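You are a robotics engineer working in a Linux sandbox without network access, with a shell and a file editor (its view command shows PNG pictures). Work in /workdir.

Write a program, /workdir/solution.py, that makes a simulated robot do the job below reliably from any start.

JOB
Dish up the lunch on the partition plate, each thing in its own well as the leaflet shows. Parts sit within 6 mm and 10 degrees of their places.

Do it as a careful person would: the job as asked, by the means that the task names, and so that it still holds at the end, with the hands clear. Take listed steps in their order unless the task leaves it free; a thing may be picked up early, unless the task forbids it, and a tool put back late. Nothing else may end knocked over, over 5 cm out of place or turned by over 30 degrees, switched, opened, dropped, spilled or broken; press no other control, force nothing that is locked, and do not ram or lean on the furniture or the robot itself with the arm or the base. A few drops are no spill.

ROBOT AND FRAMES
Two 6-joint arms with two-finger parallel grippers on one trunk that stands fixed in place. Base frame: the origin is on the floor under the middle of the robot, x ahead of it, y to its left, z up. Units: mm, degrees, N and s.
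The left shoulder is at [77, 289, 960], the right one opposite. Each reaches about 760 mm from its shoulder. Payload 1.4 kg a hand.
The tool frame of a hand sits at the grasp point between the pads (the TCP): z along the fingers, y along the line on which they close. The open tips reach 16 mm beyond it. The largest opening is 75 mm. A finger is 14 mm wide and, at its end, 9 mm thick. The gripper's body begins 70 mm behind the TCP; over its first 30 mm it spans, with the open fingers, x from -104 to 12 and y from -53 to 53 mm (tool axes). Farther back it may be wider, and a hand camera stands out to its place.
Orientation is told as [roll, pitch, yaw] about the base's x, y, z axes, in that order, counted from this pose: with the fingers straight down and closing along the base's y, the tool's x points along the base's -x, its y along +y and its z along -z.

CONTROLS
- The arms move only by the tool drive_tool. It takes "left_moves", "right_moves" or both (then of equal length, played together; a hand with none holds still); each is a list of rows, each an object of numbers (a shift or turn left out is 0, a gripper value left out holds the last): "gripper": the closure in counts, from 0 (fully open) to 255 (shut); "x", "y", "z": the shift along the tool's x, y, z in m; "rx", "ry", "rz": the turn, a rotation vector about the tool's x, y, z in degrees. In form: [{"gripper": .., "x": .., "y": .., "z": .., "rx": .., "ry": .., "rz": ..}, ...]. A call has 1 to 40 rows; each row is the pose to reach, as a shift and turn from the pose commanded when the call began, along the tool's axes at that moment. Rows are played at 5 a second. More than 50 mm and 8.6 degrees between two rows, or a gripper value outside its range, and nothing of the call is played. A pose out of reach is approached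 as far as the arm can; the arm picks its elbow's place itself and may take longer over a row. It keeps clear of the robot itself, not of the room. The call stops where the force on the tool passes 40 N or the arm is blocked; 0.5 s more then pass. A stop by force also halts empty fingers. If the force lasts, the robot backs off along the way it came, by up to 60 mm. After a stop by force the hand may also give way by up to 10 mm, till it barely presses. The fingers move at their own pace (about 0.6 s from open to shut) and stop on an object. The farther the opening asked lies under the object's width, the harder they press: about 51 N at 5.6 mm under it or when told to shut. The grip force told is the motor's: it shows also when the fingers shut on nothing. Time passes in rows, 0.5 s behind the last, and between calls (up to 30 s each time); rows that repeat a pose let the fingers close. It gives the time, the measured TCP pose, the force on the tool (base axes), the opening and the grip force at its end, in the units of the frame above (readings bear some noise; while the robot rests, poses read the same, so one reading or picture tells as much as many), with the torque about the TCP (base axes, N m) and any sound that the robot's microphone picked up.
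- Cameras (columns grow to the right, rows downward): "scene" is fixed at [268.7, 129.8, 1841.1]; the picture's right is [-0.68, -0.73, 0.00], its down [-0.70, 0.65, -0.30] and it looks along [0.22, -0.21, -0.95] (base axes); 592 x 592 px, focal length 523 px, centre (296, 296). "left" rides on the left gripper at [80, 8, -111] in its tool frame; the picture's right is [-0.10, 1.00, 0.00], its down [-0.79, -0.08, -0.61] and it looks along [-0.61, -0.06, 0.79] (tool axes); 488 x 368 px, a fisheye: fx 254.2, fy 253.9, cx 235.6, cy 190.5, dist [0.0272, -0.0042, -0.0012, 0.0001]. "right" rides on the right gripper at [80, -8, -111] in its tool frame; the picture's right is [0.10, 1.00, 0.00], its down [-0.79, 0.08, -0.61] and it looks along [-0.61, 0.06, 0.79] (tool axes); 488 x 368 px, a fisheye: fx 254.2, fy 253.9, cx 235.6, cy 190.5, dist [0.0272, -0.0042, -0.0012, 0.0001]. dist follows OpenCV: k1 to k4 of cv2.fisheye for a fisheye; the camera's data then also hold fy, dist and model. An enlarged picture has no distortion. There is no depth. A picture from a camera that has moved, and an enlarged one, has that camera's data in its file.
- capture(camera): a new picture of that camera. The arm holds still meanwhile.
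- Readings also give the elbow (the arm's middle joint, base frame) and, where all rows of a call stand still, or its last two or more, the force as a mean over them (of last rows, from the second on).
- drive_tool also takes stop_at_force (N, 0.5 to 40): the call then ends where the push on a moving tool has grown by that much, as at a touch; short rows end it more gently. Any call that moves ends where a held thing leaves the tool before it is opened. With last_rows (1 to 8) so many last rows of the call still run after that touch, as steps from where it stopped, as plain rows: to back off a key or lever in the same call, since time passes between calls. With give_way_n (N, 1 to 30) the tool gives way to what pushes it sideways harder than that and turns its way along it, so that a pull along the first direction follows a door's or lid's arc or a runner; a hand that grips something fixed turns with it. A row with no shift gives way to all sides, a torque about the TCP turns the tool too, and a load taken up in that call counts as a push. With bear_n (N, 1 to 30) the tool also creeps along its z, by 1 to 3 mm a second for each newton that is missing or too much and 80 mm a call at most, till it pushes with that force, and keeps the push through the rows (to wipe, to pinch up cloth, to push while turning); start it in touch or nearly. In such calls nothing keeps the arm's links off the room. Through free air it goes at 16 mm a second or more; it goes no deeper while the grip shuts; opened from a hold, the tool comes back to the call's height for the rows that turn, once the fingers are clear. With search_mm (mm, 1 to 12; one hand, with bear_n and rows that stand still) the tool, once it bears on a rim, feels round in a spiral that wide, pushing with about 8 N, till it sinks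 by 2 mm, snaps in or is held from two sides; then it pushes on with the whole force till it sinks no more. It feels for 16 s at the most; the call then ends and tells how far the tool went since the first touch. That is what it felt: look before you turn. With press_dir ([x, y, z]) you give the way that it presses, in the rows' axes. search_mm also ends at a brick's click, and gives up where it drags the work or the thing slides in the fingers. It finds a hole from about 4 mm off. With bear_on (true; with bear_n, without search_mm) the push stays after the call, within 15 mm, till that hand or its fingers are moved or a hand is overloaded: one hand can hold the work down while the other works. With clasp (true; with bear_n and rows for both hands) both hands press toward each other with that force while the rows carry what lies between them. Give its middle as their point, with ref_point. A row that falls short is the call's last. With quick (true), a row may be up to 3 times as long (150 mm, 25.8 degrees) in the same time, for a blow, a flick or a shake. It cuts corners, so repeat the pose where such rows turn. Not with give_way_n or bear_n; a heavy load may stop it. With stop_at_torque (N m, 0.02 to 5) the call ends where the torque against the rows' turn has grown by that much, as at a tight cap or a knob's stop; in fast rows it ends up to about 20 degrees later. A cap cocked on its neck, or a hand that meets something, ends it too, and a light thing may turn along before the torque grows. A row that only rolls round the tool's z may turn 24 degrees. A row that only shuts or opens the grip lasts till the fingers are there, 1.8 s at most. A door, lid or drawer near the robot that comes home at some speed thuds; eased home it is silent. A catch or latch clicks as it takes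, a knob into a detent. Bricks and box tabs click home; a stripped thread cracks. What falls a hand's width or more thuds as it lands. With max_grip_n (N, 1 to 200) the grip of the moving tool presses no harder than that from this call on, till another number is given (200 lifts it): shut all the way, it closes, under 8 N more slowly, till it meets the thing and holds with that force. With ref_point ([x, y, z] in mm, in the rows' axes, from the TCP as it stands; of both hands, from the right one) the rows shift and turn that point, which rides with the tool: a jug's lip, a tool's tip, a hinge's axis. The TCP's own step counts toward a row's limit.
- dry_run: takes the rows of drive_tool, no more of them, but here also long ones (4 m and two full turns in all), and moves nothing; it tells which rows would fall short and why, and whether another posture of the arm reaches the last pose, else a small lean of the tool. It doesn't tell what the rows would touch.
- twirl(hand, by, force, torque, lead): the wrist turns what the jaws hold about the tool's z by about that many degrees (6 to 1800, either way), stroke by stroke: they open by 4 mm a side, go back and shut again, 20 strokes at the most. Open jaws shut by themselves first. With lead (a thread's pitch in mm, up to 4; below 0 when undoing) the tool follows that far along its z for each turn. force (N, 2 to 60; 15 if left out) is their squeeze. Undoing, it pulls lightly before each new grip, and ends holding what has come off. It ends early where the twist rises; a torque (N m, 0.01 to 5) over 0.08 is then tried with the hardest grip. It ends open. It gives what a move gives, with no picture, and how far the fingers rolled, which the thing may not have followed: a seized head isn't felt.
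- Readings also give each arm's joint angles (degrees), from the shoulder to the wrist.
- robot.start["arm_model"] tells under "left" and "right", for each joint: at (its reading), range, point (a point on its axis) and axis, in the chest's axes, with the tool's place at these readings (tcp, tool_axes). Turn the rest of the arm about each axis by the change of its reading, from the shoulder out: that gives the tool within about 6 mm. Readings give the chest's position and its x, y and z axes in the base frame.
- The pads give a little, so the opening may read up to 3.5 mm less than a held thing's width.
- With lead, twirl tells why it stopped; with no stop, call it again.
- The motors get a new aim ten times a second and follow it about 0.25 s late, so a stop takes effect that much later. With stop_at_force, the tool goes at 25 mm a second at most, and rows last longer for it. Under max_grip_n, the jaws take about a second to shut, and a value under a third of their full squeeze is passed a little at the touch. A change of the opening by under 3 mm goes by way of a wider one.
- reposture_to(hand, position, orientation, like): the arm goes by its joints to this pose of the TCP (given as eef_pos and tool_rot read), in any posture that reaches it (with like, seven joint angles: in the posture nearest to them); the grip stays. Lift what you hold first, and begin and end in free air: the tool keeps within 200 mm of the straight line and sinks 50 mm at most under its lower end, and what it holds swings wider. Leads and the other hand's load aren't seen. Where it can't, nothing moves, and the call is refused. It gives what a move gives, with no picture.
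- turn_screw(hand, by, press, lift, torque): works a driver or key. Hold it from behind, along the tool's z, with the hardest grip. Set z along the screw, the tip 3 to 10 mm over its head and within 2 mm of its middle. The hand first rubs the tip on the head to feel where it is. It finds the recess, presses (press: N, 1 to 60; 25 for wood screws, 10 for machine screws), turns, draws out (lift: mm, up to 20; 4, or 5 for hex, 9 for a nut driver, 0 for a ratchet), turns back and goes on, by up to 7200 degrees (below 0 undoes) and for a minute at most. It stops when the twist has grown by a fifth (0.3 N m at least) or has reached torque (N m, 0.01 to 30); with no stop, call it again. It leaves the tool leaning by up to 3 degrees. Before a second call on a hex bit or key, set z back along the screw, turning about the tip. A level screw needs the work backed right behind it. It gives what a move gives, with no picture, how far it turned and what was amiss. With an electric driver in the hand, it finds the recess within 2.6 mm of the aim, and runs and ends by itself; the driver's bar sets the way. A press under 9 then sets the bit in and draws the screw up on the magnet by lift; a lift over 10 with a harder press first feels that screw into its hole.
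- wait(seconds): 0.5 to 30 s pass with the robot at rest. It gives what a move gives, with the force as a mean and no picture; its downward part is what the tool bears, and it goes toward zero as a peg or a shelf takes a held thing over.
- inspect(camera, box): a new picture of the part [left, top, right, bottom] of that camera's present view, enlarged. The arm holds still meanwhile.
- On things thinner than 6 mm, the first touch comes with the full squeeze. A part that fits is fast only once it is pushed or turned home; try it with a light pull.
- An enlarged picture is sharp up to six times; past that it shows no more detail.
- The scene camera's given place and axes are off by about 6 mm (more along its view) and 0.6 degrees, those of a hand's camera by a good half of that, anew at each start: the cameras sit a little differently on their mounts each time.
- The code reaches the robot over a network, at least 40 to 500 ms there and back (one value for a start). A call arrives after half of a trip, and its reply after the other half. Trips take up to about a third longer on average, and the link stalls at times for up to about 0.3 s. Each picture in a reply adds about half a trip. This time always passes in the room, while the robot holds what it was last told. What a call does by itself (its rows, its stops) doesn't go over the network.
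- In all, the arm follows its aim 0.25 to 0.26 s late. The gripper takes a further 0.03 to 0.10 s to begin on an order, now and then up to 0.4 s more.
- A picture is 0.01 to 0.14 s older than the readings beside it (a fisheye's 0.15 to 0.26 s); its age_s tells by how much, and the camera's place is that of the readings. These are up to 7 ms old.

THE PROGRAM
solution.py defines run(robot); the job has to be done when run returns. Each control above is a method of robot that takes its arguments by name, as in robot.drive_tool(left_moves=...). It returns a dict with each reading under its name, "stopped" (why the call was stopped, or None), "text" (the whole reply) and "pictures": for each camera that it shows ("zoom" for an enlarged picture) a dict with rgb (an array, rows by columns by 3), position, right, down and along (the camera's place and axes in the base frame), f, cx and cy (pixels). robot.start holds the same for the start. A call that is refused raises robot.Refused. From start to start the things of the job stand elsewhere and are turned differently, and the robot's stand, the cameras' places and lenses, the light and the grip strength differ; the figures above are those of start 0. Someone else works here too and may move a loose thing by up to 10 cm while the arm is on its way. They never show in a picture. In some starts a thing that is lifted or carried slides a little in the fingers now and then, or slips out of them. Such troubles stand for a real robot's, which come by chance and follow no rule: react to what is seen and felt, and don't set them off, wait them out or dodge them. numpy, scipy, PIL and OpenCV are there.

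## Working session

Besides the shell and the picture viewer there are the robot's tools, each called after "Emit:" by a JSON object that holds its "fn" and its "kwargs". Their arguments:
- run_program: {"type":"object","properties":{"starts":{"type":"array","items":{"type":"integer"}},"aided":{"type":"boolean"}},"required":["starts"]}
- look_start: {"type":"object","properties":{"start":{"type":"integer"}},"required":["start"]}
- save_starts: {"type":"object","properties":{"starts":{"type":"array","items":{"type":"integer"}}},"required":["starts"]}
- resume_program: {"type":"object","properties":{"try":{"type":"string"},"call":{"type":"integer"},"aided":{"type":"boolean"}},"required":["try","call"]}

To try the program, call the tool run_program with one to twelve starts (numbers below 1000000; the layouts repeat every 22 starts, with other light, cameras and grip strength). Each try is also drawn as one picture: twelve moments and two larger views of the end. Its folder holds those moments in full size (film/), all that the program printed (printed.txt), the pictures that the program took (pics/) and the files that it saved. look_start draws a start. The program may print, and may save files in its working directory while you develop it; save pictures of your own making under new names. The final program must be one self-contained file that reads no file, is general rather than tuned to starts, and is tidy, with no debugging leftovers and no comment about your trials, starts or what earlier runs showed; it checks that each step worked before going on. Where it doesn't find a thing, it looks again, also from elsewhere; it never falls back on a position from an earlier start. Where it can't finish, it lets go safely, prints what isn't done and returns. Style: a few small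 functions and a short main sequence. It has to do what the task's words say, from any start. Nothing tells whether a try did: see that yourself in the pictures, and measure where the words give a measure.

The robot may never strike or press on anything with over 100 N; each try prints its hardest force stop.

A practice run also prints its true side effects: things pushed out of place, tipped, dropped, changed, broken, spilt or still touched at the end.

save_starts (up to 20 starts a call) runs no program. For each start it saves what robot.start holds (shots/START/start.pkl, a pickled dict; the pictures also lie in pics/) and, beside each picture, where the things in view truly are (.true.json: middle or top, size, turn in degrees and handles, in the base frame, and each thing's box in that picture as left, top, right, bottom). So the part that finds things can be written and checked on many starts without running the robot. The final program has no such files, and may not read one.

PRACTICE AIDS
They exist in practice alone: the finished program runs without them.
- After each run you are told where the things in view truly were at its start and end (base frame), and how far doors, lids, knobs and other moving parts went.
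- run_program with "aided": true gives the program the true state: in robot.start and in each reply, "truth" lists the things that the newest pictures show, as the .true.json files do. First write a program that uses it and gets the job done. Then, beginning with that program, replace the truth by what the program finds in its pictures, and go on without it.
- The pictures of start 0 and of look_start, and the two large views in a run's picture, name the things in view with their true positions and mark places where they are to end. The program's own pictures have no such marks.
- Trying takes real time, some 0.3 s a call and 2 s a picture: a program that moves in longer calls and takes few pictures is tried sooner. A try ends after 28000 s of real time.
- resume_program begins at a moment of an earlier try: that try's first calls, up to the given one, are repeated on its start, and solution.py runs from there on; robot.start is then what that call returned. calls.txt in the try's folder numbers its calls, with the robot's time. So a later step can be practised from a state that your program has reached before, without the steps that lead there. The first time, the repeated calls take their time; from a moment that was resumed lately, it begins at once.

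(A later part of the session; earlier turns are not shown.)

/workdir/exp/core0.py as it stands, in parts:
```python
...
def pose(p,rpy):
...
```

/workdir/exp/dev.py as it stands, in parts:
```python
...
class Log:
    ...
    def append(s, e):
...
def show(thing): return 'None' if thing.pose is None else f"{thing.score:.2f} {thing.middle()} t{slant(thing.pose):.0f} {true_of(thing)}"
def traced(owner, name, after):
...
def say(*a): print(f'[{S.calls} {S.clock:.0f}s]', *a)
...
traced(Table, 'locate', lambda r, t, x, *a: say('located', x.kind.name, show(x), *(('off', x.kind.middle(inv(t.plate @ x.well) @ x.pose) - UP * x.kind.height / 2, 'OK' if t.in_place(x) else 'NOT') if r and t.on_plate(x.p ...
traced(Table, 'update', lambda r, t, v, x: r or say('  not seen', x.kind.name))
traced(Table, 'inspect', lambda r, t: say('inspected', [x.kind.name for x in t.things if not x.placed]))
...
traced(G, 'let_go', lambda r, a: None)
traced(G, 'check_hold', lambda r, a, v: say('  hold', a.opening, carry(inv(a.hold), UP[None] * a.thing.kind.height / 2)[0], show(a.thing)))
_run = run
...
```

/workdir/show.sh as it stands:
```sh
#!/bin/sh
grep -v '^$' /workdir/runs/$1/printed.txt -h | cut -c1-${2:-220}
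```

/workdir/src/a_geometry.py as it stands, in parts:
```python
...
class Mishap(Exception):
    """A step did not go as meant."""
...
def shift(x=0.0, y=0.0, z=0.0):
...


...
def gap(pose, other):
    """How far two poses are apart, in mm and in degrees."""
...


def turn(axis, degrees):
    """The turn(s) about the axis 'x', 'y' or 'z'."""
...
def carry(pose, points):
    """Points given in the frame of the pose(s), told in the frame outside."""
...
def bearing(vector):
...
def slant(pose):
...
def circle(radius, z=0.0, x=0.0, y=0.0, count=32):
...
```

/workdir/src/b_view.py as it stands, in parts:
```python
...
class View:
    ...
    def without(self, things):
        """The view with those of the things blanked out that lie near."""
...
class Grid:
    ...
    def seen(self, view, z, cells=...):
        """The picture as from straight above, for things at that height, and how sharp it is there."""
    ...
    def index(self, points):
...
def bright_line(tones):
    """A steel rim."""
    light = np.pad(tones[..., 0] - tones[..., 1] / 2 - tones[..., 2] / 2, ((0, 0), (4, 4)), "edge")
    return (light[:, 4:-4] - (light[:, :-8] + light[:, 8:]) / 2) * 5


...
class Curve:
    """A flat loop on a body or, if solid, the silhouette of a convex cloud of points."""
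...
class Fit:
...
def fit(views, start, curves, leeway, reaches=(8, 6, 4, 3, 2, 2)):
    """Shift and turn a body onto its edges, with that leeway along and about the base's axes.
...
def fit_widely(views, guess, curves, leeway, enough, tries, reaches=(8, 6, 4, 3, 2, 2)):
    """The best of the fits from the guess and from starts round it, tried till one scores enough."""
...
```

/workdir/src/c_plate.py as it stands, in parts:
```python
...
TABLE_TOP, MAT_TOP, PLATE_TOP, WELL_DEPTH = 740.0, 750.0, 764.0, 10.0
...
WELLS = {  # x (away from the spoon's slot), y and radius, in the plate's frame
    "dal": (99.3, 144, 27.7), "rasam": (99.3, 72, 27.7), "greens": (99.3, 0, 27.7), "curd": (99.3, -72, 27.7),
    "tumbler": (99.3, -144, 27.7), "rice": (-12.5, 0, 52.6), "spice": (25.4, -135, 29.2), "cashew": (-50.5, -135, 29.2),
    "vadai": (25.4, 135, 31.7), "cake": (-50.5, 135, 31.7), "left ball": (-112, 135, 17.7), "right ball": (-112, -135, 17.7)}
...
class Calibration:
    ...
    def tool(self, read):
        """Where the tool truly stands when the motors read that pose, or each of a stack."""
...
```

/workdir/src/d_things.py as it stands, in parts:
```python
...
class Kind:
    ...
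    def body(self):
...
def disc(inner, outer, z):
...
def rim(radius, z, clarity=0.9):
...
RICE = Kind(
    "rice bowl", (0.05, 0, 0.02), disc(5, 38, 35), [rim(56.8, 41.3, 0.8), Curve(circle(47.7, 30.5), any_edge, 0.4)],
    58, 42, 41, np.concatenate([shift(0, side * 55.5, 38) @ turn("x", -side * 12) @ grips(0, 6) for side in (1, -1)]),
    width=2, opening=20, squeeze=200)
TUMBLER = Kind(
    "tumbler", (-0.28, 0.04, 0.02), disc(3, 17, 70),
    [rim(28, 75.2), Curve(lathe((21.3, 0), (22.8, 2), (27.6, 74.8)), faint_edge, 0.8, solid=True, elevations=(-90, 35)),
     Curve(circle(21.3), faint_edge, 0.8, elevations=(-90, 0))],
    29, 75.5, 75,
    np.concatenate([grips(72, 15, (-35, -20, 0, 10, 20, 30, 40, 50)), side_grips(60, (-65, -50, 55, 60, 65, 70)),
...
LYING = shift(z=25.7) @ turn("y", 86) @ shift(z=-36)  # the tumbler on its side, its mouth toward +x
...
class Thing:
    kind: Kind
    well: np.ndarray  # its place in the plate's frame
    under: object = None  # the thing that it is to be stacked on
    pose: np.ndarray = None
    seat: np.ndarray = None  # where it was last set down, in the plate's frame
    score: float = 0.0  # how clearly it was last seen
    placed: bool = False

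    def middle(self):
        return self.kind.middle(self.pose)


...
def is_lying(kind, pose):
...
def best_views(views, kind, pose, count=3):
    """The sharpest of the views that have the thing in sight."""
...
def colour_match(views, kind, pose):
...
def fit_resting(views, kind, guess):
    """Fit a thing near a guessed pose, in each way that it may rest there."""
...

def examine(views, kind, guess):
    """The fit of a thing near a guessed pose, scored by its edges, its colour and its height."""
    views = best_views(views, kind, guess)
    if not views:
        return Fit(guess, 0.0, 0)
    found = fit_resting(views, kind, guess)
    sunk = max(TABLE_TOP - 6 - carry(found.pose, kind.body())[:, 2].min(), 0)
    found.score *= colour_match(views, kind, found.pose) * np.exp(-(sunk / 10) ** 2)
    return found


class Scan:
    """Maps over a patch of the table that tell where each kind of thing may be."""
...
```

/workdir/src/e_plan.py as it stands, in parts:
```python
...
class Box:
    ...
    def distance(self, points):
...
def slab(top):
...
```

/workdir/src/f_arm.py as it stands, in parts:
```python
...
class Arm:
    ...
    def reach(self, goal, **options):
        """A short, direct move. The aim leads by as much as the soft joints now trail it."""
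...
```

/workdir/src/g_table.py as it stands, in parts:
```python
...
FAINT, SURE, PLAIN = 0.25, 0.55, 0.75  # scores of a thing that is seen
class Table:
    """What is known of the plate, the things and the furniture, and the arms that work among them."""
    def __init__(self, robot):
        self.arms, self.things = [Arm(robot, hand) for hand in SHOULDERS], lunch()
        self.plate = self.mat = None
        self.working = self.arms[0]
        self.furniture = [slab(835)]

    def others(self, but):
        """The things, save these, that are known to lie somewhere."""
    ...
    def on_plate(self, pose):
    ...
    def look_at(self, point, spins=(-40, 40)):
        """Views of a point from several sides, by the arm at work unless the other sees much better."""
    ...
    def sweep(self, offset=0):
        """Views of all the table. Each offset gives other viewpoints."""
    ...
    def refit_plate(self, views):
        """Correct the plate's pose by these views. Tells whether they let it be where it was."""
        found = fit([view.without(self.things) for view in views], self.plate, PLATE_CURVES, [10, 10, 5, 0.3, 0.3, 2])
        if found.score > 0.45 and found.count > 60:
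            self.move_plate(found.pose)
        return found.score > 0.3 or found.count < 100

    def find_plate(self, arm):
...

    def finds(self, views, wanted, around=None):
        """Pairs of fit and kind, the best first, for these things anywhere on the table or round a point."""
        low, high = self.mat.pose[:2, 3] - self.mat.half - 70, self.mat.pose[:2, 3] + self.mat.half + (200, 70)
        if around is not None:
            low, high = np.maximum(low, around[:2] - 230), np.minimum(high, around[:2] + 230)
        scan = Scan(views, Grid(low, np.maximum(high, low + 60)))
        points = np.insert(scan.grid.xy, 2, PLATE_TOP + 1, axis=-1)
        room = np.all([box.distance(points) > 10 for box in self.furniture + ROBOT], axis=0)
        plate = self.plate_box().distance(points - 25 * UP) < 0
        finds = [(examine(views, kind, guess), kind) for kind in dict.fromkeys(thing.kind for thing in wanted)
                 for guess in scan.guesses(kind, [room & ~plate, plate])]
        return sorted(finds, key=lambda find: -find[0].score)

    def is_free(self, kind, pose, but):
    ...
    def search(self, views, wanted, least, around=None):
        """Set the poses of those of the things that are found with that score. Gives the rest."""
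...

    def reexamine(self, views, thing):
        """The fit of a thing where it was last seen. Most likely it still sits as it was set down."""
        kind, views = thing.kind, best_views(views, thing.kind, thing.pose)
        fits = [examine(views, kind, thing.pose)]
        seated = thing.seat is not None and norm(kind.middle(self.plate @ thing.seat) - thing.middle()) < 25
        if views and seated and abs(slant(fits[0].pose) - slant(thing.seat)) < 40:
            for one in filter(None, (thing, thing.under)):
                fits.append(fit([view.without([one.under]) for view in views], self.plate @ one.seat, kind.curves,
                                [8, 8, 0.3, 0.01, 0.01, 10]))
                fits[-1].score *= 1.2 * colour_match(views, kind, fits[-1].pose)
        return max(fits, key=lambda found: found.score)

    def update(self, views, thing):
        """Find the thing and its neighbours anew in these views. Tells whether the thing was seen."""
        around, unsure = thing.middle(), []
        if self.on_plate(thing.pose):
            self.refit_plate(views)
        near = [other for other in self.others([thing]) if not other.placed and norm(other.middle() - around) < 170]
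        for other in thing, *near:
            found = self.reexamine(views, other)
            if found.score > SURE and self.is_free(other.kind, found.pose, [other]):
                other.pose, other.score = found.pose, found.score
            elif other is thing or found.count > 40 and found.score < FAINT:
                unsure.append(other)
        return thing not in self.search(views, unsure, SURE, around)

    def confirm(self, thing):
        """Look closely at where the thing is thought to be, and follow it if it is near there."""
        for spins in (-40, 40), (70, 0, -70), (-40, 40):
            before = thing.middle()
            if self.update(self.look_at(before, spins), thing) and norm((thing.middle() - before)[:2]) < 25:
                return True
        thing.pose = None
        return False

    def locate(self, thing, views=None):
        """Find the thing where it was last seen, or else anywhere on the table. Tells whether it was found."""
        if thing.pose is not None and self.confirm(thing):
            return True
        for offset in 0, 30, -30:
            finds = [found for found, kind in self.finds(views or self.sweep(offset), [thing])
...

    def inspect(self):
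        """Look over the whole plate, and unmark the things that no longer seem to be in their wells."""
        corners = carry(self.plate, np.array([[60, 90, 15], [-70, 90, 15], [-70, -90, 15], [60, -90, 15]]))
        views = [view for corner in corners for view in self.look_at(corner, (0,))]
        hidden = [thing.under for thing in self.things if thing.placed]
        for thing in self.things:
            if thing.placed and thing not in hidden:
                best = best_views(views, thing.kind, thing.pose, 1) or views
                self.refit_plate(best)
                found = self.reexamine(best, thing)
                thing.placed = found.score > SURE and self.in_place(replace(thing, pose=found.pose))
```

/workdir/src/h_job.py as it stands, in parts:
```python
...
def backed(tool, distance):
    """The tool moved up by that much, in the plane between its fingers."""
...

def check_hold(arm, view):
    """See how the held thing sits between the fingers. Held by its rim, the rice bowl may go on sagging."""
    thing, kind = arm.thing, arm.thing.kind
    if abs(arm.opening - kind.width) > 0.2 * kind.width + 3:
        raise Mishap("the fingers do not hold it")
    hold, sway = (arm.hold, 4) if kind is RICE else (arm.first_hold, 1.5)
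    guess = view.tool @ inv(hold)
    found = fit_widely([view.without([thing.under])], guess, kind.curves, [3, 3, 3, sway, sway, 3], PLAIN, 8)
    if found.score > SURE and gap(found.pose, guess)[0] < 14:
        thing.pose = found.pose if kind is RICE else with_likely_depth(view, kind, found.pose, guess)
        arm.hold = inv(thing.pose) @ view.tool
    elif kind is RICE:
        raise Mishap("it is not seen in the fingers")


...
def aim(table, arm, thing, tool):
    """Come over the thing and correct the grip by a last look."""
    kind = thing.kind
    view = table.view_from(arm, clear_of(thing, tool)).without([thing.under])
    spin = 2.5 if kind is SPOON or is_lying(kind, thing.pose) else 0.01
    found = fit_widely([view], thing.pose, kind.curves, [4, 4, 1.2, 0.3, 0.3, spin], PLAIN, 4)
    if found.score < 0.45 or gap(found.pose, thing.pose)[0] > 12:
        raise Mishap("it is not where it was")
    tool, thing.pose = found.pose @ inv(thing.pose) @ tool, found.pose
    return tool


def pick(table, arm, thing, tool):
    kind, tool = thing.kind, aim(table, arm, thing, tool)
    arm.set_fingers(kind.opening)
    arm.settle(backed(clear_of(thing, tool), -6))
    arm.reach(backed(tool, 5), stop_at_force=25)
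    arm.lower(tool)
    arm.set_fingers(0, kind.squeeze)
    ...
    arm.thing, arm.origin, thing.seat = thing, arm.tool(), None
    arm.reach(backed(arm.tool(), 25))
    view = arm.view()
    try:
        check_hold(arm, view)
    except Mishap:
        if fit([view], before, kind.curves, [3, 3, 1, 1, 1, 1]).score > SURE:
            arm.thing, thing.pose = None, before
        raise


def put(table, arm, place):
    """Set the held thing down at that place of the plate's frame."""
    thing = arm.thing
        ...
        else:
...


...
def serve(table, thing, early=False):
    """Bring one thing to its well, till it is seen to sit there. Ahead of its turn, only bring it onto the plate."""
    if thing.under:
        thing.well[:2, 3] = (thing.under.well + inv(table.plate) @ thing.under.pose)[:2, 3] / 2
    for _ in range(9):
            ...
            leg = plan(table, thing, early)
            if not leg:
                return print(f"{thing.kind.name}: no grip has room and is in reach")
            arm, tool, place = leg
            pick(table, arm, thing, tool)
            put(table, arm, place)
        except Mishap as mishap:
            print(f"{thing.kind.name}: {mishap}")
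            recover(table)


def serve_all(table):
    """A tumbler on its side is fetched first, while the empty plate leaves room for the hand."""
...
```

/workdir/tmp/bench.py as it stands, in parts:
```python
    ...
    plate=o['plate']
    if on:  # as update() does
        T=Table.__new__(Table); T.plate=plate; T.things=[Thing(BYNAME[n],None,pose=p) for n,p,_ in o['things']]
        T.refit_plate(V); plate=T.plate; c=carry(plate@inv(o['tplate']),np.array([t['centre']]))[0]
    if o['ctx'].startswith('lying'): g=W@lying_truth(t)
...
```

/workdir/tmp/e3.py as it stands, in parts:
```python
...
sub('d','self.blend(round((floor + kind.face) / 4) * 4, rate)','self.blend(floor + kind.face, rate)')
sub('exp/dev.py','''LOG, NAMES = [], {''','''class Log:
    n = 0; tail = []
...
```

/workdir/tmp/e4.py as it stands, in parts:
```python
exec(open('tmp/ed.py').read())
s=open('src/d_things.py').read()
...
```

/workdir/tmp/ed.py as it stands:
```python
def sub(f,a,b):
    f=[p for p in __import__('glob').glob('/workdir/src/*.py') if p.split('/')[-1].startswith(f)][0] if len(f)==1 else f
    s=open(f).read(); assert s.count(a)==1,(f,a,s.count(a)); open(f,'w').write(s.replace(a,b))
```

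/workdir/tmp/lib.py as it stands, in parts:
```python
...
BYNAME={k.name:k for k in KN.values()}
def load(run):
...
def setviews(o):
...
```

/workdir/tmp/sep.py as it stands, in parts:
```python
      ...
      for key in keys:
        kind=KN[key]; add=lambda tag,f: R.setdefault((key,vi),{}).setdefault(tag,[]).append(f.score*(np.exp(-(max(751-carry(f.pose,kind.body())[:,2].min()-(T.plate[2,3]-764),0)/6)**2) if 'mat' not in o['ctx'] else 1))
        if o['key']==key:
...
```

```bash
cd /workdir; cp -r src tmp/src_bak_1740; cat > tmp/e1.py <<'EOF'
exec(open('tmp/ed.py').read())
sub('b','(light[:, :-8] + light[:, 8:]) / 2) * 5','(light[:, :-8] + light[:, 8:]) / 2) * 10')
sub('d','''    "rice bowl", (0.05, 0, 0.02), disc(5, 38, 35), [rim(56.8, 41.3, 0.8), Curve(circle(47.7, 30.5), any_edge, 0.4)],
''','''    "rice bowl", (0.05, 0, 0.02), disc(5, 38, 35),
    [rim(56.8, 41.3, 0.8), Curve(circle(47.7, 30.5), any_edge, 0.4, elevations=(35, 90))],
''')
sub('d','''    score: float = 0.0  # how clearly it was last seen
''','''    score: float = 0.0  # how clearly it was last seen
    doubted: np.ndarray = None  # where the last look before a grip did not show it
''')
sub('d','''def examine(views, kind, guess):
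    """The fit of a thing near a guessed pose, scored by its edges, its colour and its height."""
    views = best_views(views, kind, guess)
    if not views:
        return Fit(guess, 0.0, 0)
    found = fit_resting(views, kind, guess)
    sunk = max(TABLE_TOP - 6 - carry(found.pose, kind.body())[:, 2].min(), 0)
    found.score *= colour_match(views, kind, found.pose) * np.exp(-(sunk / 10) ** 2)
    return found


''','')
sub('g','''        self.furniture = [slab(835)]
''','''        self.furniture = [slab(835)]
        self.duds = []  # the places where a thing was seen but could not be taken
''')
sub('g','''    def finds(self, views, wanted, around=None):
''','''    def examine(self, views, kind, guess):
        """The fit of a thing near a guessed pose, scored by its edges, its colour, and whether it can lie there."""
        views = best_views(views, kind, guess)
        if not views:
            return Fit(guess, 0.0, 0)
        found = fit_resting(views, kind, guess)
        middle, lowest = kind.middle(found.pose), carry(found.pose, kind.body())[:, 2].min()
        sunk = (self.plate[2, 3] - 13 - lowest) / 6 if self.on_plate(found.pose) else (TABLE_TOP - 6 - lowest) / 10
        sunk = max(sunk, 0, *(-box.distance(middle[None])[0] / 8 for box in self.furniture))
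        duds = sum(norm(dud - middle) < 20 for dud in self.duds)
        found.score *= colour_match(views, kind, found.pose) * np.exp(-sunk ** 2) * 0.7 ** duds
        return found

    def finds(self, views, wanted, around=None):
''')
sub('g','finds = [(examine(views, kind, guess), kind)','finds = [(self.examine(views, kind, guess), kind)')
s=open('src/g_table.py').read()
a=s.index('    def reexamine('); b=s.index('    def inspect(')
s=s[:a]+'''    def reexamine(self, views, thing):
        """The fit of a thing where it was last seen. Most likely it still sits as it was set down, or has rolled a little."""
        kind, views = thing.kind, best_views(views, thing.kind, thing.pose)
        fits = [self.examine(views, kind, thing.pose)]
        seated = thing.seat is not None and norm(kind.middle(self.plate @ thing.seat) - thing.middle()) < 25
        if views and seated and (fits[0].score < SURE or abs(slant(fits[0].pose) - slant(thing.seat)) < 40):
            tries, bonus = (16, 1.5) if is_lying(kind, thing.seat) else (1, 1.2)
            for one in filter(None, (thing, thing.under)):
                fits.append(fit_widely([view.without([one.under]) for view in views], self.plate @ one.seat, kind.curves,
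                                       [6, 6, 0.15, 0.01, 0.01, 8], PLAIN, tries))
                fits[-1].score *= bonus * colour_match(views, kind, fits[-1].pose)
        return max(fits, key=lambda found: found.score)

    def update(self, views, thing):
        """Find the thing and its neighbours anew in these views."""
        around, unsure, thing.score = thing.middle(), [], 0.0
        if self.on_plate(thing.pose):
            self.refit_plate(views)
        near = [other for other in self.others([thing]) if not other.placed and norm(other.middle() - around) < 170]
        for other in thing, *near:
            found = self.reexamine(views, other)
            if found.score > (FAINT if other is thing else SURE) and self.is_free(other.kind, found.pose, [other]):
                other.pose, other.score = found.pose, found.score
            elif other is not thing and found.count > 40 and found.score < FAINT:
                unsure.append(other)
        self.search(views, [thing] * (thing.score < SURE) + unsure, SURE, around)

    def confirm(self, thing, pose):
        """Look closely for the thing at that pose, and follow it if it is near there. Gives the clearest fit."""
        fits, thing.pose = [Fit(None, 0.0, 0)], pose
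        for spins in (-40, 40), (70, 0, -70), (-40, 40):
            before = thing.middle()
            self.update(self.look_at(before, spins), thing)
            if norm((thing.middle() - before)[:2]) < 25:
                fits.append(Fit(thing.pose, thing.score, 0))
                if thing.score > SURE or len(fits) > 2:
                    break
        return max(fits, key=lambda found: found.score)

    def locate(self, thing, views=None):
        """Find the thing where it was last seen, or else anywhere on the table. Tells whether it was found.

        The longer the search has brought nothing clearer, the fainter a fit will do.
        """
        best = Fit(None, 0.0, 0) if thing.pose is None else self.confirm(thing, thing.pose)
        for offset, enough in (0, SURE), (30, 0.4), (-30, 0.33):
            if best.score > enough:
                break
            views = views if views and not offset else self.sweep(offset)
            for found in [found for found, kind in self.finds(views, [thing])
                          if found.score > 0.15 and self.is_free(kind, found.pose, [thing])][:3]:
                if best.score < SURE:
                    best = max(best, self.confirm(thing, found.pose), key=lambda found: found.score)
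        thing.pose, thing.score = best.pose, best.score
        return thing.pose is not None

'''+s[b:]
open('src/g_table.py','w').write(s)
sub('h','''    """See how the held thing sits between the fingers. Held by its rim, the rice bowl may go on sagging."""
    thing, kind = arm.thing, arm.thing.kind
    if abs(arm.opening - kind.width) > 0.2 * kind.width + 3:
        raise Mishap("the fingers do not hold it")
''','''    """See how the held thing sits between the fingers, and tell how clearly. The rice bowl may go on sagging."""
    thing, kind = arm.thing, arm.thing.kind
    if not holds_width(arm):
        raise Mishap("the fingers do not hold it")
''')
sub('h','''def check_hold(arm, view):
''','''def holds_width(arm):
    return abs(arm.opening - arm.thing.kind.width) < 0.2 * arm.thing.kind.width + 3


def check_hold(arm, view):
''')
sub('h','''    elif kind is RICE:
        raise Mishap("it is not seen in the fingers")
''','''    return found.score
''')
sub('h','''    """Come over the thing and correct the grip by a last look."""
''','''    """Come over the thing and correct the grip by a last look. Found twice at one place, it need not show from here."""
''')
sub('h','''    if found.score < 0.45 or gap(found.pose, thing.pose)[0] > 12:
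        raise Mishap("it is not where it was")
    tool, thing.pose = found.pose @ inv(thing.pose) @ tool, found.pose
    return tool
''','''    if found.score > 0.45 and gap(found.pose, thing.pose)[0] < 12:
        tool, thing.pose = found.pose @ inv(thing.pose) @ tool, found.pose
    elif thing.doubted is None or norm(thing.doubted - thing.middle()) > 8:
        thing.doubted = thing.middle()
        raise Mishap("it is not where it was")
    return tool
''')
sub('h','''    arm.reach(backed(arm.tool(), 25))
    view = arm.view()
    try:
        check_hold(arm, view)
    except Mishap:
        if fit([view], before, kind.curves, [3, 3, 1, 1, 1, 1]).score > SURE:
            arm.thing, thing.pose = None, before
        raise
''','''    arm.reach(backed(arm.tool(), 45 if kind is RICE else 25))
    view = arm.view()
    held = check_hold(arm, view) if holds_width(arm) else 0.0
    left_behind = fit([view], before, kind.curves, [3, 3, 1, 1, 1, 1]).score > max(SURE, held)
    if not held or kind is RICE and left_behind:
        if left_behind or arm.opening < kind.width / 3:
            arm.thing, thing.pose = None, before
            table.duds.append(thing.middle())
        raise Mishap("the fingers missed it")
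''')
sub('h','''            if not leg:
                return print(f"{thing.kind.name}: no grip has room and is in reach")
''','''            if not leg:
                return print(f"{thing.kind.name}: no grip has room and is in reach")
''')
EOF
python3 tmp/e1.py; grep -n "examine(" tmp/bench.py tmp/sep.py tmp/t5[1-2].py tmp/t49.py | cut -c1-150; cat tmp/t49.py; echo; cat tmp/t51.py; echo; cat tmp/t52.py
```

```text
tmp/bench.py:28:        f=T.reexamine(V,x)
tmp/bench.py:29:    else: f=examine(V,kind,g)
tmp/sep.py:21:                add('true-'+('mat' if o['ctx']=='mat' else 'plate'),examine(V,kind,shift(*c-UP*kind.height/2+[1.5,-1.5,0])))
tmp/sep.py:22:        elif i%5==0: add('other',examine(V,kind,shift(*c[:2],c[2]-KN[o['key']].height/2)))
tmp/sep.py:27:                f=examine(V,kind,p)
tmp/t49.py:17:        f=T.reexamine(V,x)
exec(open('tmp/lib.py').read())
SET=pickle.load(open('tmp/set.pkl','rb')); R={}
for o in SET:
    if o['ctx'] not in('well','stack','lying-plate'): continue
    V=setviews(o); T=Table.__new__(Table); T.plate=o['plate']; T.things=[Thing(BYNAME[n],None,pose=p) for n,p,_ in o['things']]; T.refit_plate(V)
    L=lunch(); ly=Thing(TUMBLER,shift(*WELLS['rice'][:2],-10)@turn('z',o['call']*37)@LYING)
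    for x,(n,p,placed) in zip(L+[ly],o['things']+[o['things'][5]]):
        x.seat=x.well; x.pose=T.plate@x.well
        if p is None or norm(p[:2,3]-x.pose[:2,3])<50 and x is not ly or (x is ly and (o['run']=='013_start2' or placed or norm(p[:2,3]-x.pose[:2,3])<80)): continue
        if any(q is not None and norm(q[:2,3]-x.pose[:2,3])<30 for m,q,_ in o['things']) and not x.under: continue
        if x.under:
            x.under.pose=T.plate@x.under.well
            if not any(q is not None and norm(q[:3,3]-x.under.pose[:3,3])<10 for m,q,_ in o['things']): continue
            if any(q is not None and norm(q[:3,3]-x.pose[:3,3])<10 for m,q,_ in o['things']): continue
        if not best_views(V,x.kind,x.pose): continue
        if x.under: x.under.seat=x.under.well
        f=T.reexamine(V,x)
        if x.under: print('z%.0f'%(inv(x.pose)@f.pose)[2,3],end=' ')
        if 0: print('ball',np.vstack([v.tones(carry(f.pose,BALL.patch)) for v in best_views(V,BALL,x.pose)]).mean(0),'%.2f'%f.score)
        R.setdefault(x.kind.name+(' upper' if x.under else '')+(' lying' if x is ly else ''),[]).append(f.score)
for k,r in R.items(): print(k,len(r),np.sort(r)[-4:].round(2))

exec(open('tmp/lib.py').read())
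H=pickle.load(open('tmp/holds.pkl','rb')); R={}
for o in H:
    kind=BYNAME[o['name']]; key=[k for k in KN if KN[k] is kind][0]
    V=setviews(o); E=o['views']; l=E[-1]; tool=inv(l['plate'])@V[-1].tool
    if not any('plate' in t['name'] for t in l['truth']): continue
    mid=lambda hold: carry(tool@inv(hold),UP[None]*kind.height/2)[0]
    C=[(carry(inv(true_plate(l['truth'])),np.array([t['centre']]))[0],t['tilt']) for t in truths(l,key)]
    c,tl=min(C,key=lambda c:norm(c[0]-mid(l['after'][1])))
    h0=E[1]['before'][1]; Z=turn('z',bearing(tool[:3,1])-90)[:3,:3]
    if abs(slant(tool@inv(h0))-tl)>8 or kind is RICE: continue
    under=[Thing(kind,None,pose=p) for n,p,placed in l['things'] if n==kind.name and placed and key in('vadai','cake')]
    v=V[-1].without(under); g=v.tool@inv(h0); row=[]
    F=[Fit(g,0,0)]
    for tl_ in (0.3,1.5):
        f=fit_widely([v],g,kind.curves,[3,3,3,tl_,tl_,3],PLAIN,8); F.append(f)
        ray=kind.middle(f.pose)-v.camera[:3,3]; ray/=norm(ray); d=kind.middle(f.pose)-kind.middle(g); Wt=np.array([1/1.5,1/1.5,1/3])**2
        F.append(Fit(shift(*-ray*(ray*Wt@d)/(ray*Wt@ray+1/9))@f.pose,f.score,0))
    for f in F:
        h=inv(f.pose)@v.tool; e=(mid(h)-c)@Z; row.append([f.score,norm(e[:2]),abs(e[2]),abs(slant(tool@inv(h))-tl)])
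    R.setdefault('cups' if key in('dal','rasam','greens','curd') else 'dishes' if key in('spice','cashew') else key,[]).append(row)
for n,r in R.items():
    r=np.array(r); print(n,len(r))
    for k in range(5): print('   ',k,'score %.2f %.2f | xy %.1f %.1f | z %.1f %.1f | t %.1f %.1f'%(r[:,k,0].min(),np.median(r[:,k,0]),*[f(r[:,k,j]) for j in(1,2,3) for f in(np.mean,np.max)]),'gain of free max %.2f'%(r[:,4,0]-r[:,k,0]).max())

src=open('tmp/t40.py').read(); exec(src[:src.index('for s in sys.argv')])
s,key=sys.argv[1:3]
V,TR,W=surveys2(s); T=Table(NS(start=st)); T.plate=W@true_plate(TR)
scan=Scan(V,Grid((150,-650),(930,760))); T.mat=find_mat(scan); T.furniture=[slab(740),find_leaflet(scan,T.mat),*find_basin(scan)]
C=[t for t in TR if NAMES.get(t['name'][:5])==key]; print(C[0]); c=carry(W,np.array([C[0]['centre']]))[0]
ims=[]
for f,k in T.finds(V,[x for x in T.things if x.kind is KN[key]])[:6]:
    print('%.2f'%f.score,k.middle(f.pose),k.middle(f.pose)-c,'t%.0f'%slant(f.pose))
    B=best_views(V,k,f.pose)
    ims+=([over(*crop(v,k.middle(f.pose),70),v,f.pose,[c for c in k.curves if c.shows(v,f.pose)]) for v in B]+[np.zeros((200,200,3),np.uint8)]*3)[:3]
sheet('tmp/o.png',ims,6)
```

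```bash
cd /workdir; cat > tmp/e2.py <<'EOF'
exec(open('tmp/ed.py').read())
sub('h','''    if not holds_width(arm):
''','''    if abs(arm.opening - kind.width) > 0.2 * kind.width + 3:
''')
sub('h','''def holds_width(arm):
    return abs(arm.opening - arm.thing.kind.width) < 0.2 * arm.thing.kind.width + 3


''','')
s=open('src/h_job.py').read()
a=s.index('    view = arm.view()\n    held = check_hold'); b=s.index('def put(')
s=s[:a]+'''    if kind is not RICE and arm.opening < kind.width / 3:
        arm.thing, thing.pose = None, before
        table.duds.append(thing.middle())
        raise Mishap("the fingers shut on nothing")
    view = arm.view()
    held = check_hold(arm, view)
    if kind is RICE and fit([view], before, kind.curves, [3, 3, 1, 1, 1, 1]).score > max(SURE, held):
        raise Mishap("it has stayed behind")


'''+s[b:]
open('src/h_job.py','w').write(s)
sub('h','''            if not leg:
                return print(f"{thing.kind.name}: no grip has room and is in reach")
            arm, tool, place = leg
            pick(table, arm, thing, tool)
            put(table, arm, place)
''','''            if leg:
                arm, tool, place = leg
                pick(table, arm, thing, tool)
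                put(table, arm, place)
            elif thing.score > PLAIN:
                return print(f"{thing.kind.name}: no grip has room and is in reach")
            else:
                table.duds.append(thing.middle())
''')
sub('h','''    if thing.under:
        thing.well[:2, 3]''','''    table.duds.clear()
    if thing.under:
        thing.well[:2, 3]''')
sub('exp/dev.py',"traced(Table, 'update', lambda r, t, v, x: r or say('  not seen', x.kind.name))","traced(Table, 'update', lambda r, t, v, x: x.score > SURE or say('  not seen', x.kind.name, show(x)))")
sub('exp/dev.py',"say('  hold', a.opening,","say('  hold' if r > SURE else '  HOLD?', '%.2f' % r, a.opening,")
EOF
python3 tmp/e2.py
cat >> tmp/lib.py <<'EOF'
def bare_table(o):
    T=Table.__new__(Table); T.plate=o['plate']; T.things=[Thing(BYNAME[n],None,pose=p) for n,p,_ in o['things']]; T.furniture=[slab(740)]; T.duds=[]; return T
EOF
python3 - <<'EOF'
import re
s=open('/workdir/tmp/bench.py').read()
s=s.replace("    if on:  # as update() does\n        T=Table.__new__(Table); T.plate=plate; T.things=[Thing(BYNAME[n],None,pose=p) for n,p,_ in o['things']]\n","    T=bare_table(o)\n    if on:\n").replace("else: f=examine(","else: f=T.examine(")
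open('/workdir/tmp/bench.py','w').write(s)
s=open('/workdir/tmp/sep.py').read()
s=s.replace("T=Table.__new__(Table); T.plate=o['plate']; T.things=[Thing(BYNAME[n],None,pose=p) for n,p,_ in o['things']];","T=bare_table(o);").replace("examine(V","T.examine(V")
s=s.replace("f.score*(np.exp(-(max(751-carry(f.pose,kind.body())[:,2].min()-(T.plate[2,3]-764),0)/6)**2) if 'mat' not in o['ctx'] else 1)","f.score")
open('/workdir/tmp/sep.py','w').write(s)
s=open('/workdir/tmp/t49.py').read()
s=s.replace("T=Table.__new__(Table); T.plate=o['plate']; T.things=[Thing(BYNAME[n],None,pose=p) for n,p,_ in o['things']];","T=bare_table(o);")
open('/workdir/tmp/t49.py','w').write(s)
EOF
export OMP_NUM_THREADS=1; (time NOMINAL=1 python3 tmp/bench.py all) > tmp/o1.txt 2>&1 & (time python3 tmp/t49.py) > tmp/o2.txt 2>&1; wait; cat tmp/o1.txt tmp/o2.txt
```

```text
ball     mat          n19 score min 0.46 med 0.90 | col min 0.89 | xy med 2.9 max 6.5 | z med 1.0 max 3.7 | tilt max 0
ball     well         n11 score min 0.80 med 1.10 | col min 0.94 | xy med 0.7 max 1.3 | z med -0.0 max 0.0 | tilt max 0
cake     mat          n14 score min 0.79 med 0.97 | col min 0.82 | xy med 2.6 max 4.3 | z med 3.5 max 4.9 | tilt max 1
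cake     stack        n10 score min 1.11 med 1.18 | col min 0.93 | xy med 1.0 max 2.0 | z med 0.0 max 0.0 | tilt max 0
cake     well         n 6 score min 0.96 med 1.09 | col min 0.94 | xy med 0.6 max 0.9 | z med 0.0 max 0.0 | tilt max 0
cashew   mat          n 7 score min 1.03 med 1.05 | col min 0.96 | xy med 2.5 max 5.5 | z med -1.4 max 3.2 | tilt max 0
cashew   well         n 6 score min 1.21 med 1.25 | col min 0.97 | xy med 0.5 max 1.0 | z med -0.1 max 0.2 | tilt max 0
curd     mat          n 6 score min 0.72 med 0.96 | col min 0.69 | xy med 3.5 max 6.5 | z med 0.2 max 0.7 | tilt max 0
curd     plate        n 1 score min 0.71 med 0.71 | col min 0.96 | xy med 0.5 max 0.5 | z med -0.7 max 0.7 | tilt max 0
curd     well         n 7 score min 0.83 med 0.92 | col min 0.86 | xy med 1.2 max 1.5 | z med 0.1 max 0.1 | tilt max 0
dal      mat          n 5 score min 0.81 med 0.88 | col min 0.75 | xy med 2.0 max 4.0 | z med 0.2 max 2.1 | tilt max 0
dal      well         n 8 score min 1.03 med 1.07 | col min 0.83 | xy med 0.8 max 3.0 | z med 0.2 max 0.2 | tilt max 0
greens   mat          n 4 score min 0.75 med 0.98 | col min 0.70 | xy med 1.4 max 4.1 | z med -0.2 max 1.4 | tilt max 0
greens   well         n 7 score min 0.87 med 1.12 | col min 0.70 | xy med 0.8 max 1.8 | z med 0.2 max 0.2 | tilt max 0
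rasam    mat          n14 score min 0.70 med 0.93 | col min 0.71 | xy med 2.2 max 3.7 | z med 0.6 max 2.6 | tilt max 1
rasam    well         n 6 score min 1.14 med 1.17 | col min 0.93 | xy med 1.4 max 2.6 | z med 0.1 max 0.2 | tilt max 0
rice     mat          n23 score min 0.84 med 0.97 | col min 0.78 | xy med 3.2 max 4.7 | z med -1.2 max 1.8 | tilt max 0
rice     well         n 5 score min 0.75 med 0.89 | col min 0.91 | xy med 0.7 max 1.6 | z med 0.0 max 0.1 | tilt max 0
spice    mat          n 7 score min 1.00 med 1.05 | col min 0.96 | xy med 1.4 max 2.6 | z med -1.8 max 4.0 | tilt max 0
spice    well         n 7 score min 1.06 med 1.21 | col min 0.98 | xy med 0.5 max 1.5 | z med -0.1 max 0.2 | tilt max 0
spoon    mat          n 9 score min 0.19 med 1.14 | col min 0.49 | xy med 2.0 max 26.8 | z med -0.8 max 3.0 | tilt max 2
spoon    well         n 6 score min 0.84 med 0.99 | col min 0.89 | xy med 0.6 max 1.4 | z med 0.5 max 0.5 | tilt max 0
tumbler  lying-mat    n 1 score min 0.40 med 0.40 | col min 0.96 | xy med 11.6 max 11.6 | z med -0.7 max 0.7 | tilt max 0
tumbler  lying-plate  n 4 score min 0.49 med 0.57 | col min 0.79 | xy med 0.8 max 2.1 | z med 0.9 max 1.1 | tilt max 1
tumbler  mat          n 5 score min 0.89 med 1.00 | col min 0.95 | xy med 1.3 max 1.6 | z med 0.1 max 1.9 | tilt max 0
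tumbler  well         n 6 score min 0.91 med 1.06 | col min 0.91 | xy med 0.8 max 2.7 | z med 0.7 max 0.8 | tilt max 1
vadai    mat          n13 score min 0.29 med 0.94 | col min 0.44 | xy med 2.0 max 4.8 | z med 0.1 max 3.7 | tilt max 2
vadai    plate        n 2 score min 1.03 med 1.04 | col min 0.99 | xy med 0.8 max 0.9 | z med -0.5 max 0.6 | tilt max 0
vadai    stack        n 9 score min 1.08 med 1.21 | col min 0.91 | xy med 0.9 max 1.4 | z med 0.5 max 0.5 | tilt max 0
vadai    well         n 6 score min 1.01 med 1.16 | col min 0.92 | xy med 0.8 max 1.8 | z med 0.5 max 0.5 | tilt max 0

real	1m8.203s
user	1m5.852s
sys	0m0.685s
z-19 z-19 z-16 z-16 z-16 z-19 z-19 z-16 z-16 z-16 z-19 z-19 z-16 z-16 z-16 z-19 z-19 z-16 z-16 z-16 z-19 z-19 z-16 z0 z0 z-19 z-19 z-16 z-16 rasam cup 6 [0.01 0.09 0.14 0.2 ]
greens cup 13 [0.   0.   0.01 0.01]
rice bowl 39 [0.21 0.21 0.27 0.3 ]
spice powder cup 27 [0.   0.01 0.01 0.01]
cashew cup 36 [0.05 0.05 0.05 0.07]
vadai 34 [0. 0. 0. 0.]
jaggery cake 31 [0. 0. 0. 0.]
spoon 65 [0. 0. 0. 0.]
tumbler lying 36 [0.64 0.72 0.74 0.78]
dal cup 1 [0.02]
curd cup 12 [0.21 0.21 0.24 0.29]
tumbler 19 [0.41 0.42 0.42 0.43]
sesame ball 97 [0.49 0.56 0.56 0.57]
vadai upper 12 [1.21 1.23 1.24 1.26]
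jaggery cake upper 17 [1.09 1.1  1.17 1.23]

real	2m35.645s
user	2m32.565s
sys	0m0.613s
```

```bash
cd /workdir; export OMP_NUM_THREADS=1; NOMINAL=1 python3 tmp/bench.py tumbler lying-mat,lying-plate | head; ./show.sh 015_start6 200 | grep -n -i "tumbler\|plan" | head -30; cat tmp/mkset.py
```

```text
0 015_start0 229 lying-mat 0.41 col 0.96 [-1.33 11.75 -0.54] t85/85
1 015_start0 255 lying-plate 0.49 col 0.79 [ 0.56 -0.69  1.07] t84/85
2 015_start0 260 lying-plate 0.55 col 0.85 [0.72 0.16 1.04] t84/85
3 015_start6 228 lying-plate 0.69 col 0.87 [ 0.45 -0.02  0.17] t85/85
4 015_start6 468 lying-plate 0.60 col 0.86 [0.35 2.04 0.74] t86/85
tumbler  lying-mat    n 1 score min 0.41 med 0.41 | col min 0.96 | xy med 11.8 max 11.8 | z med -0.5 max 0.5 | tilt max 0
tumbler  lying-plate  n 4 score min 0.49 med 0.57 | col min 0.79 | xy med 0.8 max 2.1 | z med 0.9 max 1.1 | tilt max 1
tumbler  mat          n 5 score min 0.89 med 1.00 | col min 0.95 | xy med 1.3 max 1.7 | z med 0.2 max 1.8 | tilt max 0
tumbler  well         n 6 score min 0.91 med 1.06 | col min 0.91 | xy med 0.8 max 2.7 | z med 0.7 max 0.8 | tilt max 1
22:    tumbler 0.77 [650.7  79.3 764.1] t85 err [-0.   0.9 -1.9] t85
33:[202 525s] located tumbler 0.87 [650.1  77.8 763.8] t84 err [-0.6 -0.6 -2.2] t85
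34:[202 525s]   plan left [646.   78.1 768.2] [ -1.2 -46.5  -3.1] rest [-21.8  34.7  13.2] -75
39:[228 587s] located tumbler 0.82 [375.3  17.7 780.5] t86 err [ 0.4 -0.1 -0.2] t85 off [-111.9  140.9  -11.9] NOT
41:[232 604s]   plan left [396.5 376.5 785.5] [  0.   0. -50.] well
61:[408 992s]   plan left [432.4 256.2 786.3] [ -0. -20. -90.] well
68:[438 1057s]   plan left [270.2 423.3 787. ] [  0. -30.  90.] well
74:[468 1130s] located tumbler 0.81 [375.3  17.8 780.3] t86 err [ 1.  -0.1 -0.2] t85 off [-111.3  140.9  -11.9] NOT
75:[468 1130s]   plan right [381.2  -6.3 787.4] [ -0.2  25.7 -76.4] well
80:[492 1200s] located tumbler 1.05 [ 487.1 -124.1  791.1] t0 err [-0.2 -0.2  0.7] t0 off [ 0.5 -1.2 -0. ] OK
82:[498 1221s]   plan left [569.2 314.7 798.3] [   5.     9.6 -108.8] well
89:[530 1294s]   plan right [ 504.7 -253.2  778. ] [  -0.   -0. -100.] well
96:[559 1368s]   plan right [ 482.3 -339.9  778.3] [-0. -0. 10.] well
103:[587 1429s]   plan right [ 353.6 -214.5  768.6] [  0. -35.  90.] well
110:[617 1508s]   plan right [ 401.8 -318.7  773. ] [  0. -25. -90.] well
117:[647 1587s]   plan right [ 443.  -424.   766.5] [ -1.3 -19.4 -89.6] well
123:[673 1651s]   plan left [408.7 158.4 791.1] [ -0.    0.1 -10.1] well
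130:[701 1705s]   plan right [ 294.7 -394.8  770.7] [  -0.  -25. -100.] well
137:[730 1787s]   plan right [ 550.5 -367.2  769.3] [  -0.    -0.8 -112.6] well
144:[758 1857s]   plan right [ 288.5 -321.2  779.2] [ -0. -30.  70.] well
147:[777 1916s]   plan right [ 303.  -366.2  778.8] [  0. -30. -90.] well
154:[805 1998s]   plan right [ 217.5 -260.8  770.1] [-0. 12. 10.] well
180:FINAL tumbler [ 0.7 -2.  -0.8] tilt 0  
# groups of views taken for one look, with the truth: tmp/set.pkl
exec(open('tmp/lib.py').read())
out=[]
for run in sys.argv[1:]:
    D=load(run); groups=[]; cur=[]; L=D['log']; W=None
    for i,e in enumerate(L):
        if 'pic' not in e: continue
        if i+1<len(L) and 'pic' in L[i+1]: continue
        if e['stage'].endswith('/locate') and e['truth']:
            if cur and (e['call']-cur[-1]['call']>3 or e['hand']!=cur[-1]['hand'] or len(cur)==2): groups.append(cur); cur=[]
            cur.append(e)
        elif cur: groups.append(cur); cur=[]
    n=0; seen={}
    for g in groups:
        if len(g)<2 or frameW(g[-1]) is None: continue
        V=[vw(D,e) for e in g]; W=frameW(g[-1]); plate=g[-1]['plate']
        for t in g[-1]['truth']:
            key=NAMES.get(t['name'][:5])
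            if not key: continue
            c=carry(W,np.array([t['centre']]))[0]
            if max(norm(v.pixels(c[None])[0]-[240,110]) for v in V)>75: continue
            if not any(norm(np.array(u['centre'])-t['centre'])<1.5 for u in truths(g[0],key)): continue
            above=[u for u in truths(g[-1],key) if norm(np.array(u['centre'][:2])-t['centre'][:2])<20 and u['centre'][2]>t['centre'][2]+5]
            if above: continue
            ident=(key,tuple(t['centre'])); seen[ident]=seen.get(ident,0)+1
            if seen[ident]>3: continue
            loc=carry(inv(plate),c[None])[0]; on=abs(loc[0])<135 and abs(loc[1])<180
            below=[u for u in truths(g[-1],key) if norm(np.array(u['centre'][:2])-t['centre'][:2])<20 and u['centre'][2]<t['centre'][2]-5]
            ctx='stack' if below else ('well' if t['centre'][2]-KN[key].height/2<757 else 'plate') if on else 'mat'
            if key=='tumbler' and t['tilt']>45: ctx='lying-'+('plate' if on else 'mat')
            out.append(dict(run=run,call=g[-1]['call'],key=key,ctx=ctx,t=t,W=W,plate=plate,tplate=true_plate(g[-1]['truth']),things=g[-1]['things'],
                views=[dict(pic=e['pic'],hand=e['hand'],opening=e['opening']) for e in g],C=D['cal'],white=D['white'])); n+=1
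    print(run,n)
pickle.dump(out,open('tmp/set.pkl','wb'))
from collections import Counter
print(sorted(Counter((o['key'],o['ctx']) for o in out).items()))
```

View /workdir/tmp/o.png

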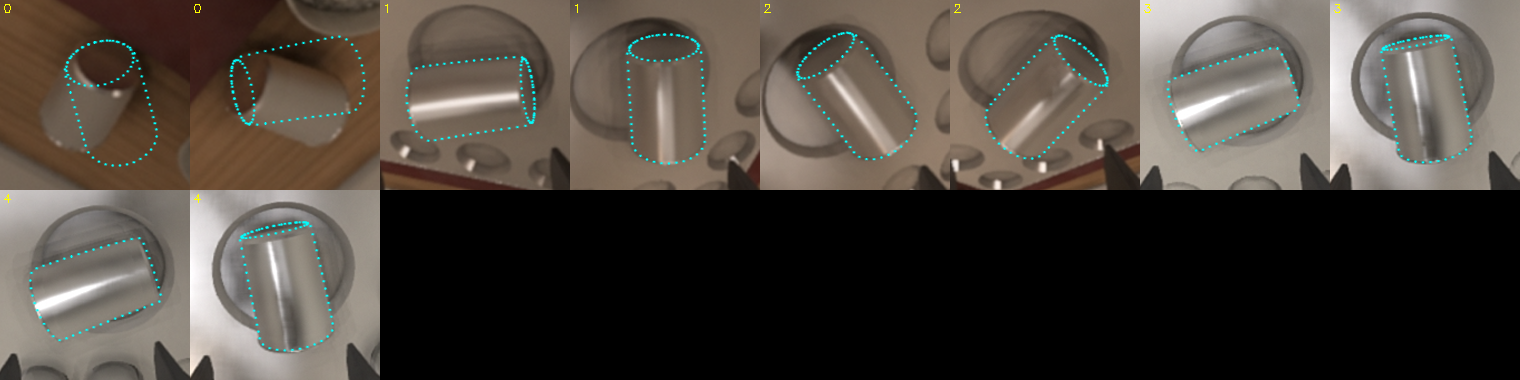

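```bash
cd /workdir; export OMP_NUM_THREADS=1; cat > tmp/t61.py <<'EOF'
exec(open('tmp/lib.py').read())
SET=[o for o in pickle.load(open('tmp/set.pkl','rb')) if o['ctx']=='lying-plate']
for o in SET:
    V=setviews(o); T=bare_table(o); T.refit_plate(V); c=carry(T.plate@inv(o['tplate']),np.array([o['t']['centre']]))[0]
    for dy in (0,8,-8):
        x=Thing(TUMBLER,None); x.seat=shift(*WELLS['rice'][:2],-10)@turn('z',-75+dy)@LYING; x.pose=T.plate@x.seat
        t0=time.time(); f=T.reexamine(V,x); print(o['run'],o['call'],'%.2f'%f.score,TUMBLER.middle(f.pose)-c,'yaw %.0f'%bearing(f.pose[:3,2]),o['t']['yaw'],'seat off',TUMBLER.middle(x.pose)-c,'%.1fs'%(time.time()-t0))
EOF
python3 tmp/t61.py; python3 tmp/t51.py
```

```text
015_start0 255 0.62 [ 1.07 -0.87 -0.23] yaw -77 -156.0 seat off [-9.19 -3.31 -0.15] 1.6s
015_start0 255 0.62 [ 0.97 -0.87 -0.22] yaw -77 -156.0 seat off [-8.96 -3.24 -0.15] 1.3s
015_start0 255 0.62 [ 0.97 -0.95  0.15] yaw -77 -156.0 seat off [-9.43 -3.35 -0.15] 1.4s
015_start0 260 0.73 [1.02 0.11 0.01] yaw -77 -156.0 seat off [-9.2  -3.3  -0.14] 1.4s
015_start0 260 0.71 [ 0.93  0.01 -0.19] yaw -76 -156.0 seat off [-8.96 -3.23 -0.14] 1.2s
015_start0 260 0.73 [ 0.96 -0.06  0.18] yaw -77 -156.0 seat off [-9.44 -3.33 -0.13] 1.2s
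015_start6 228 1.01 [ 0.45 -0.09 -0.18] yaw -76 -160.0 seat off [ 0.95  1.31 -0.19] 0.8s
015_start6 228 1.02 [ 0.41 -0.1  -0.18] yaw -76 -160.0 seat off [ 1.18  1.39 -0.19] 0.8s
015_start6 228 1.01 [ 0.49 -0.07 -0.18] yaw -76 -160.0 seat off [ 0.71  1.27 -0.19] 0.6s
015_start6 468 0.99 [ 0.99 -0.1  -0.18] yaw -76 -160.0 seat off [ 0.95  1.31 -0.19] 0.7s
015_start6 468 0.99 [ 0.93 -0.11 -0.18] yaw -76 -160.0 seat off [ 1.18  1.39 -0.19] 0.7s
015_start6 468 1.00 [ 1.06 -0.09 -0.18] yaw -76 -160.0 seat off [ 0.71  1.27 -0.19] 0.7s
tumbler 7
    0 score 0.00 0.00 | xy 1.1 2.5 | z 1.4 7.8 | t 1.1 2.3 gain of free max 1.03
    1 score 0.74 0.79 | xy 2.1 6.1 | z 0.9 2.6 | t 0.8 1.9 gain of free max 0.16
    2 score 0.74 0.79 | xy 1.5 2.9 | z 0.9 2.7 | t 0.8 1.9 gain of free max 0.16
    3 score 0.75 0.83 | xy 2.1 6.3 | z 0.9 2.7 | t 0.8 1.8 gain of free max 0.00
    4 score 0.75 0.83 | xy 1.5 3.0 | z 0.9 2.8 | t 0.8 1.8 gain of free max 0.00
cups 22
    0 score 0.00 0.00 | xy 1.2 2.3 | z 0.8 2.1 | t 0.5 1.9 gain of free max 1.04
    1 score 0.00 0.89 | xy 2.0 7.7 | z 1.7 7.6 | t 0.5 1.7 gain of free max 0.64
    2 score 0.00 0.89 | xy 1.4 6.7 | z 1.1 8.5 | t 0.5 1.7 gain of free max 0.64
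    3 score 0.00 0.91 | xy 1.3 5.6 | z 0.8 2.4 | t 0.8 4.2 gain of free max 0.00
    4 score 0.00 0.91 | xy 1.2 4.5 | z 0.4 1.5 | t 0.8 4.2 gain of free max 0.00
dishes 12
    0 score 0.00 0.00 | xy 1.5 3.6 | z 0.6 1.7 | t 0.3 0.7 gain of free max 1.05
    1 score 0.74 0.82 | xy 1.8 4.7 | z 2.2 4.1 | t 0.4 0.7 gain of free max 0.10
    2 score 0.74 0.82 | xy 1.2 2.6 | z 1.6 3.5 | t 0.4 0.7 gain of free max 0.10
    3 score 0.78 0.84 | xy 1.4 2.9 | z 1.7 3.3 | t 0.6 1.0 gain of free max 0.00
    4 score 0.78 0.84 | xy 1.1 2.3 | z 1.5 3.3 | t 0.6 1.0 gain of free max 0.00
vadai 17
    0 score 0.00 0.00 | xy 2.0 4.5 | z 1.7 6.0 | t 0.6 1.7 gain of free max 1.13
    1 score 0.76 0.98 | xy 1.9 5.2 | z 0.8 2.0 | t 0.6 1.7 gain of free max 0.11
    2 score 0.76 0.98 | xy 1.9 4.8 | z 0.8 2.0 | t 0.6 1.7 gain of free max 0.11
    3 score 0.80 1.01 | xy 2.1 5.3 | z 1.0 3.8 | t 0.6 1.7 gain of free max 0.00
    4 score 0.80 1.01 | xy 1.9 4.7 | z 0.8 1.9 | t 0.6 1.7 gain of free max 0.00
cake 14
    0 score 0.00 0.00 | xy 1.4 2.4 | z 1.3 4.0 | t 0.5 1.8 gain of free max 1.12
    1 score 0.62 0.92 | xy 2.0 4.6 | z 0.8 3.6 | t 0.5 1.9 gain of free max 0.09
    2 score 0.62 0.92 | xy 1.1 3.7 | z 0.7 2.5 | t 0.5 1.9 gain of free max 0.09
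    3 score 0.60 0.94 | xy 1.5 4.0 | z 0.6 2.5 | t 1.0 3.5 gain of free max 0.00
    4 score 0.60 0.94 | xy 1.3 3.2 | z 0.7 2.0 | t 1.0 3.5 gain of free max 0.00
spoon 6
    0 score 0.00 0.00 | xy 1.7 2.8 | z 1.2 4.0 | t 1.4 5.7 gain of free max 0.97
    1 score 0.56 0.80 | xy 2.4 4.3 | z 1.8 3.4 | t 1.5 5.7 gain of free max 0.03
    2 score 0.56 0.80 | xy 2.1 4.6 | z 2.1 3.7 | t 1.5 5.7 gain of free max 0.03
    3 score 0.54 0.83 | xy 2.3 3.8 | z 1.6 3.2 | t 1.9 5.8 gain of free max 0.00
    4 score 0.54 0.83 | xy 1.7 2.4 | z 2.2 3.9 | t 1.9 5.8 gain of free max 0.00
ball 10
    0 score 0.00 0.00 | xy 3.3 6.3 | z 2.7 4.9 | t 0.6 1.7 gain of free max 1.18
    1 score 0.78 1.02 | xy 1.8 3.9 | z 1.1 3.9 | t 0.6 1.7 gain of free max 0.05
    2 score 0.78 1.02 | xy 2.6 5.8 | z 2.3 4.8 | t 0.6 1.7 gain of free max 0.05
    3 score 0.83 1.05 | xy 1.8 4.1 | z 1.1 3.3 | t 0.4 1.2 gain of free max 0.00
    4 score 0.83 1.05 | xy 2.6 5.8 | z 2.2 4.5 | t 0.4 1.2 gain of free max 0.00
```

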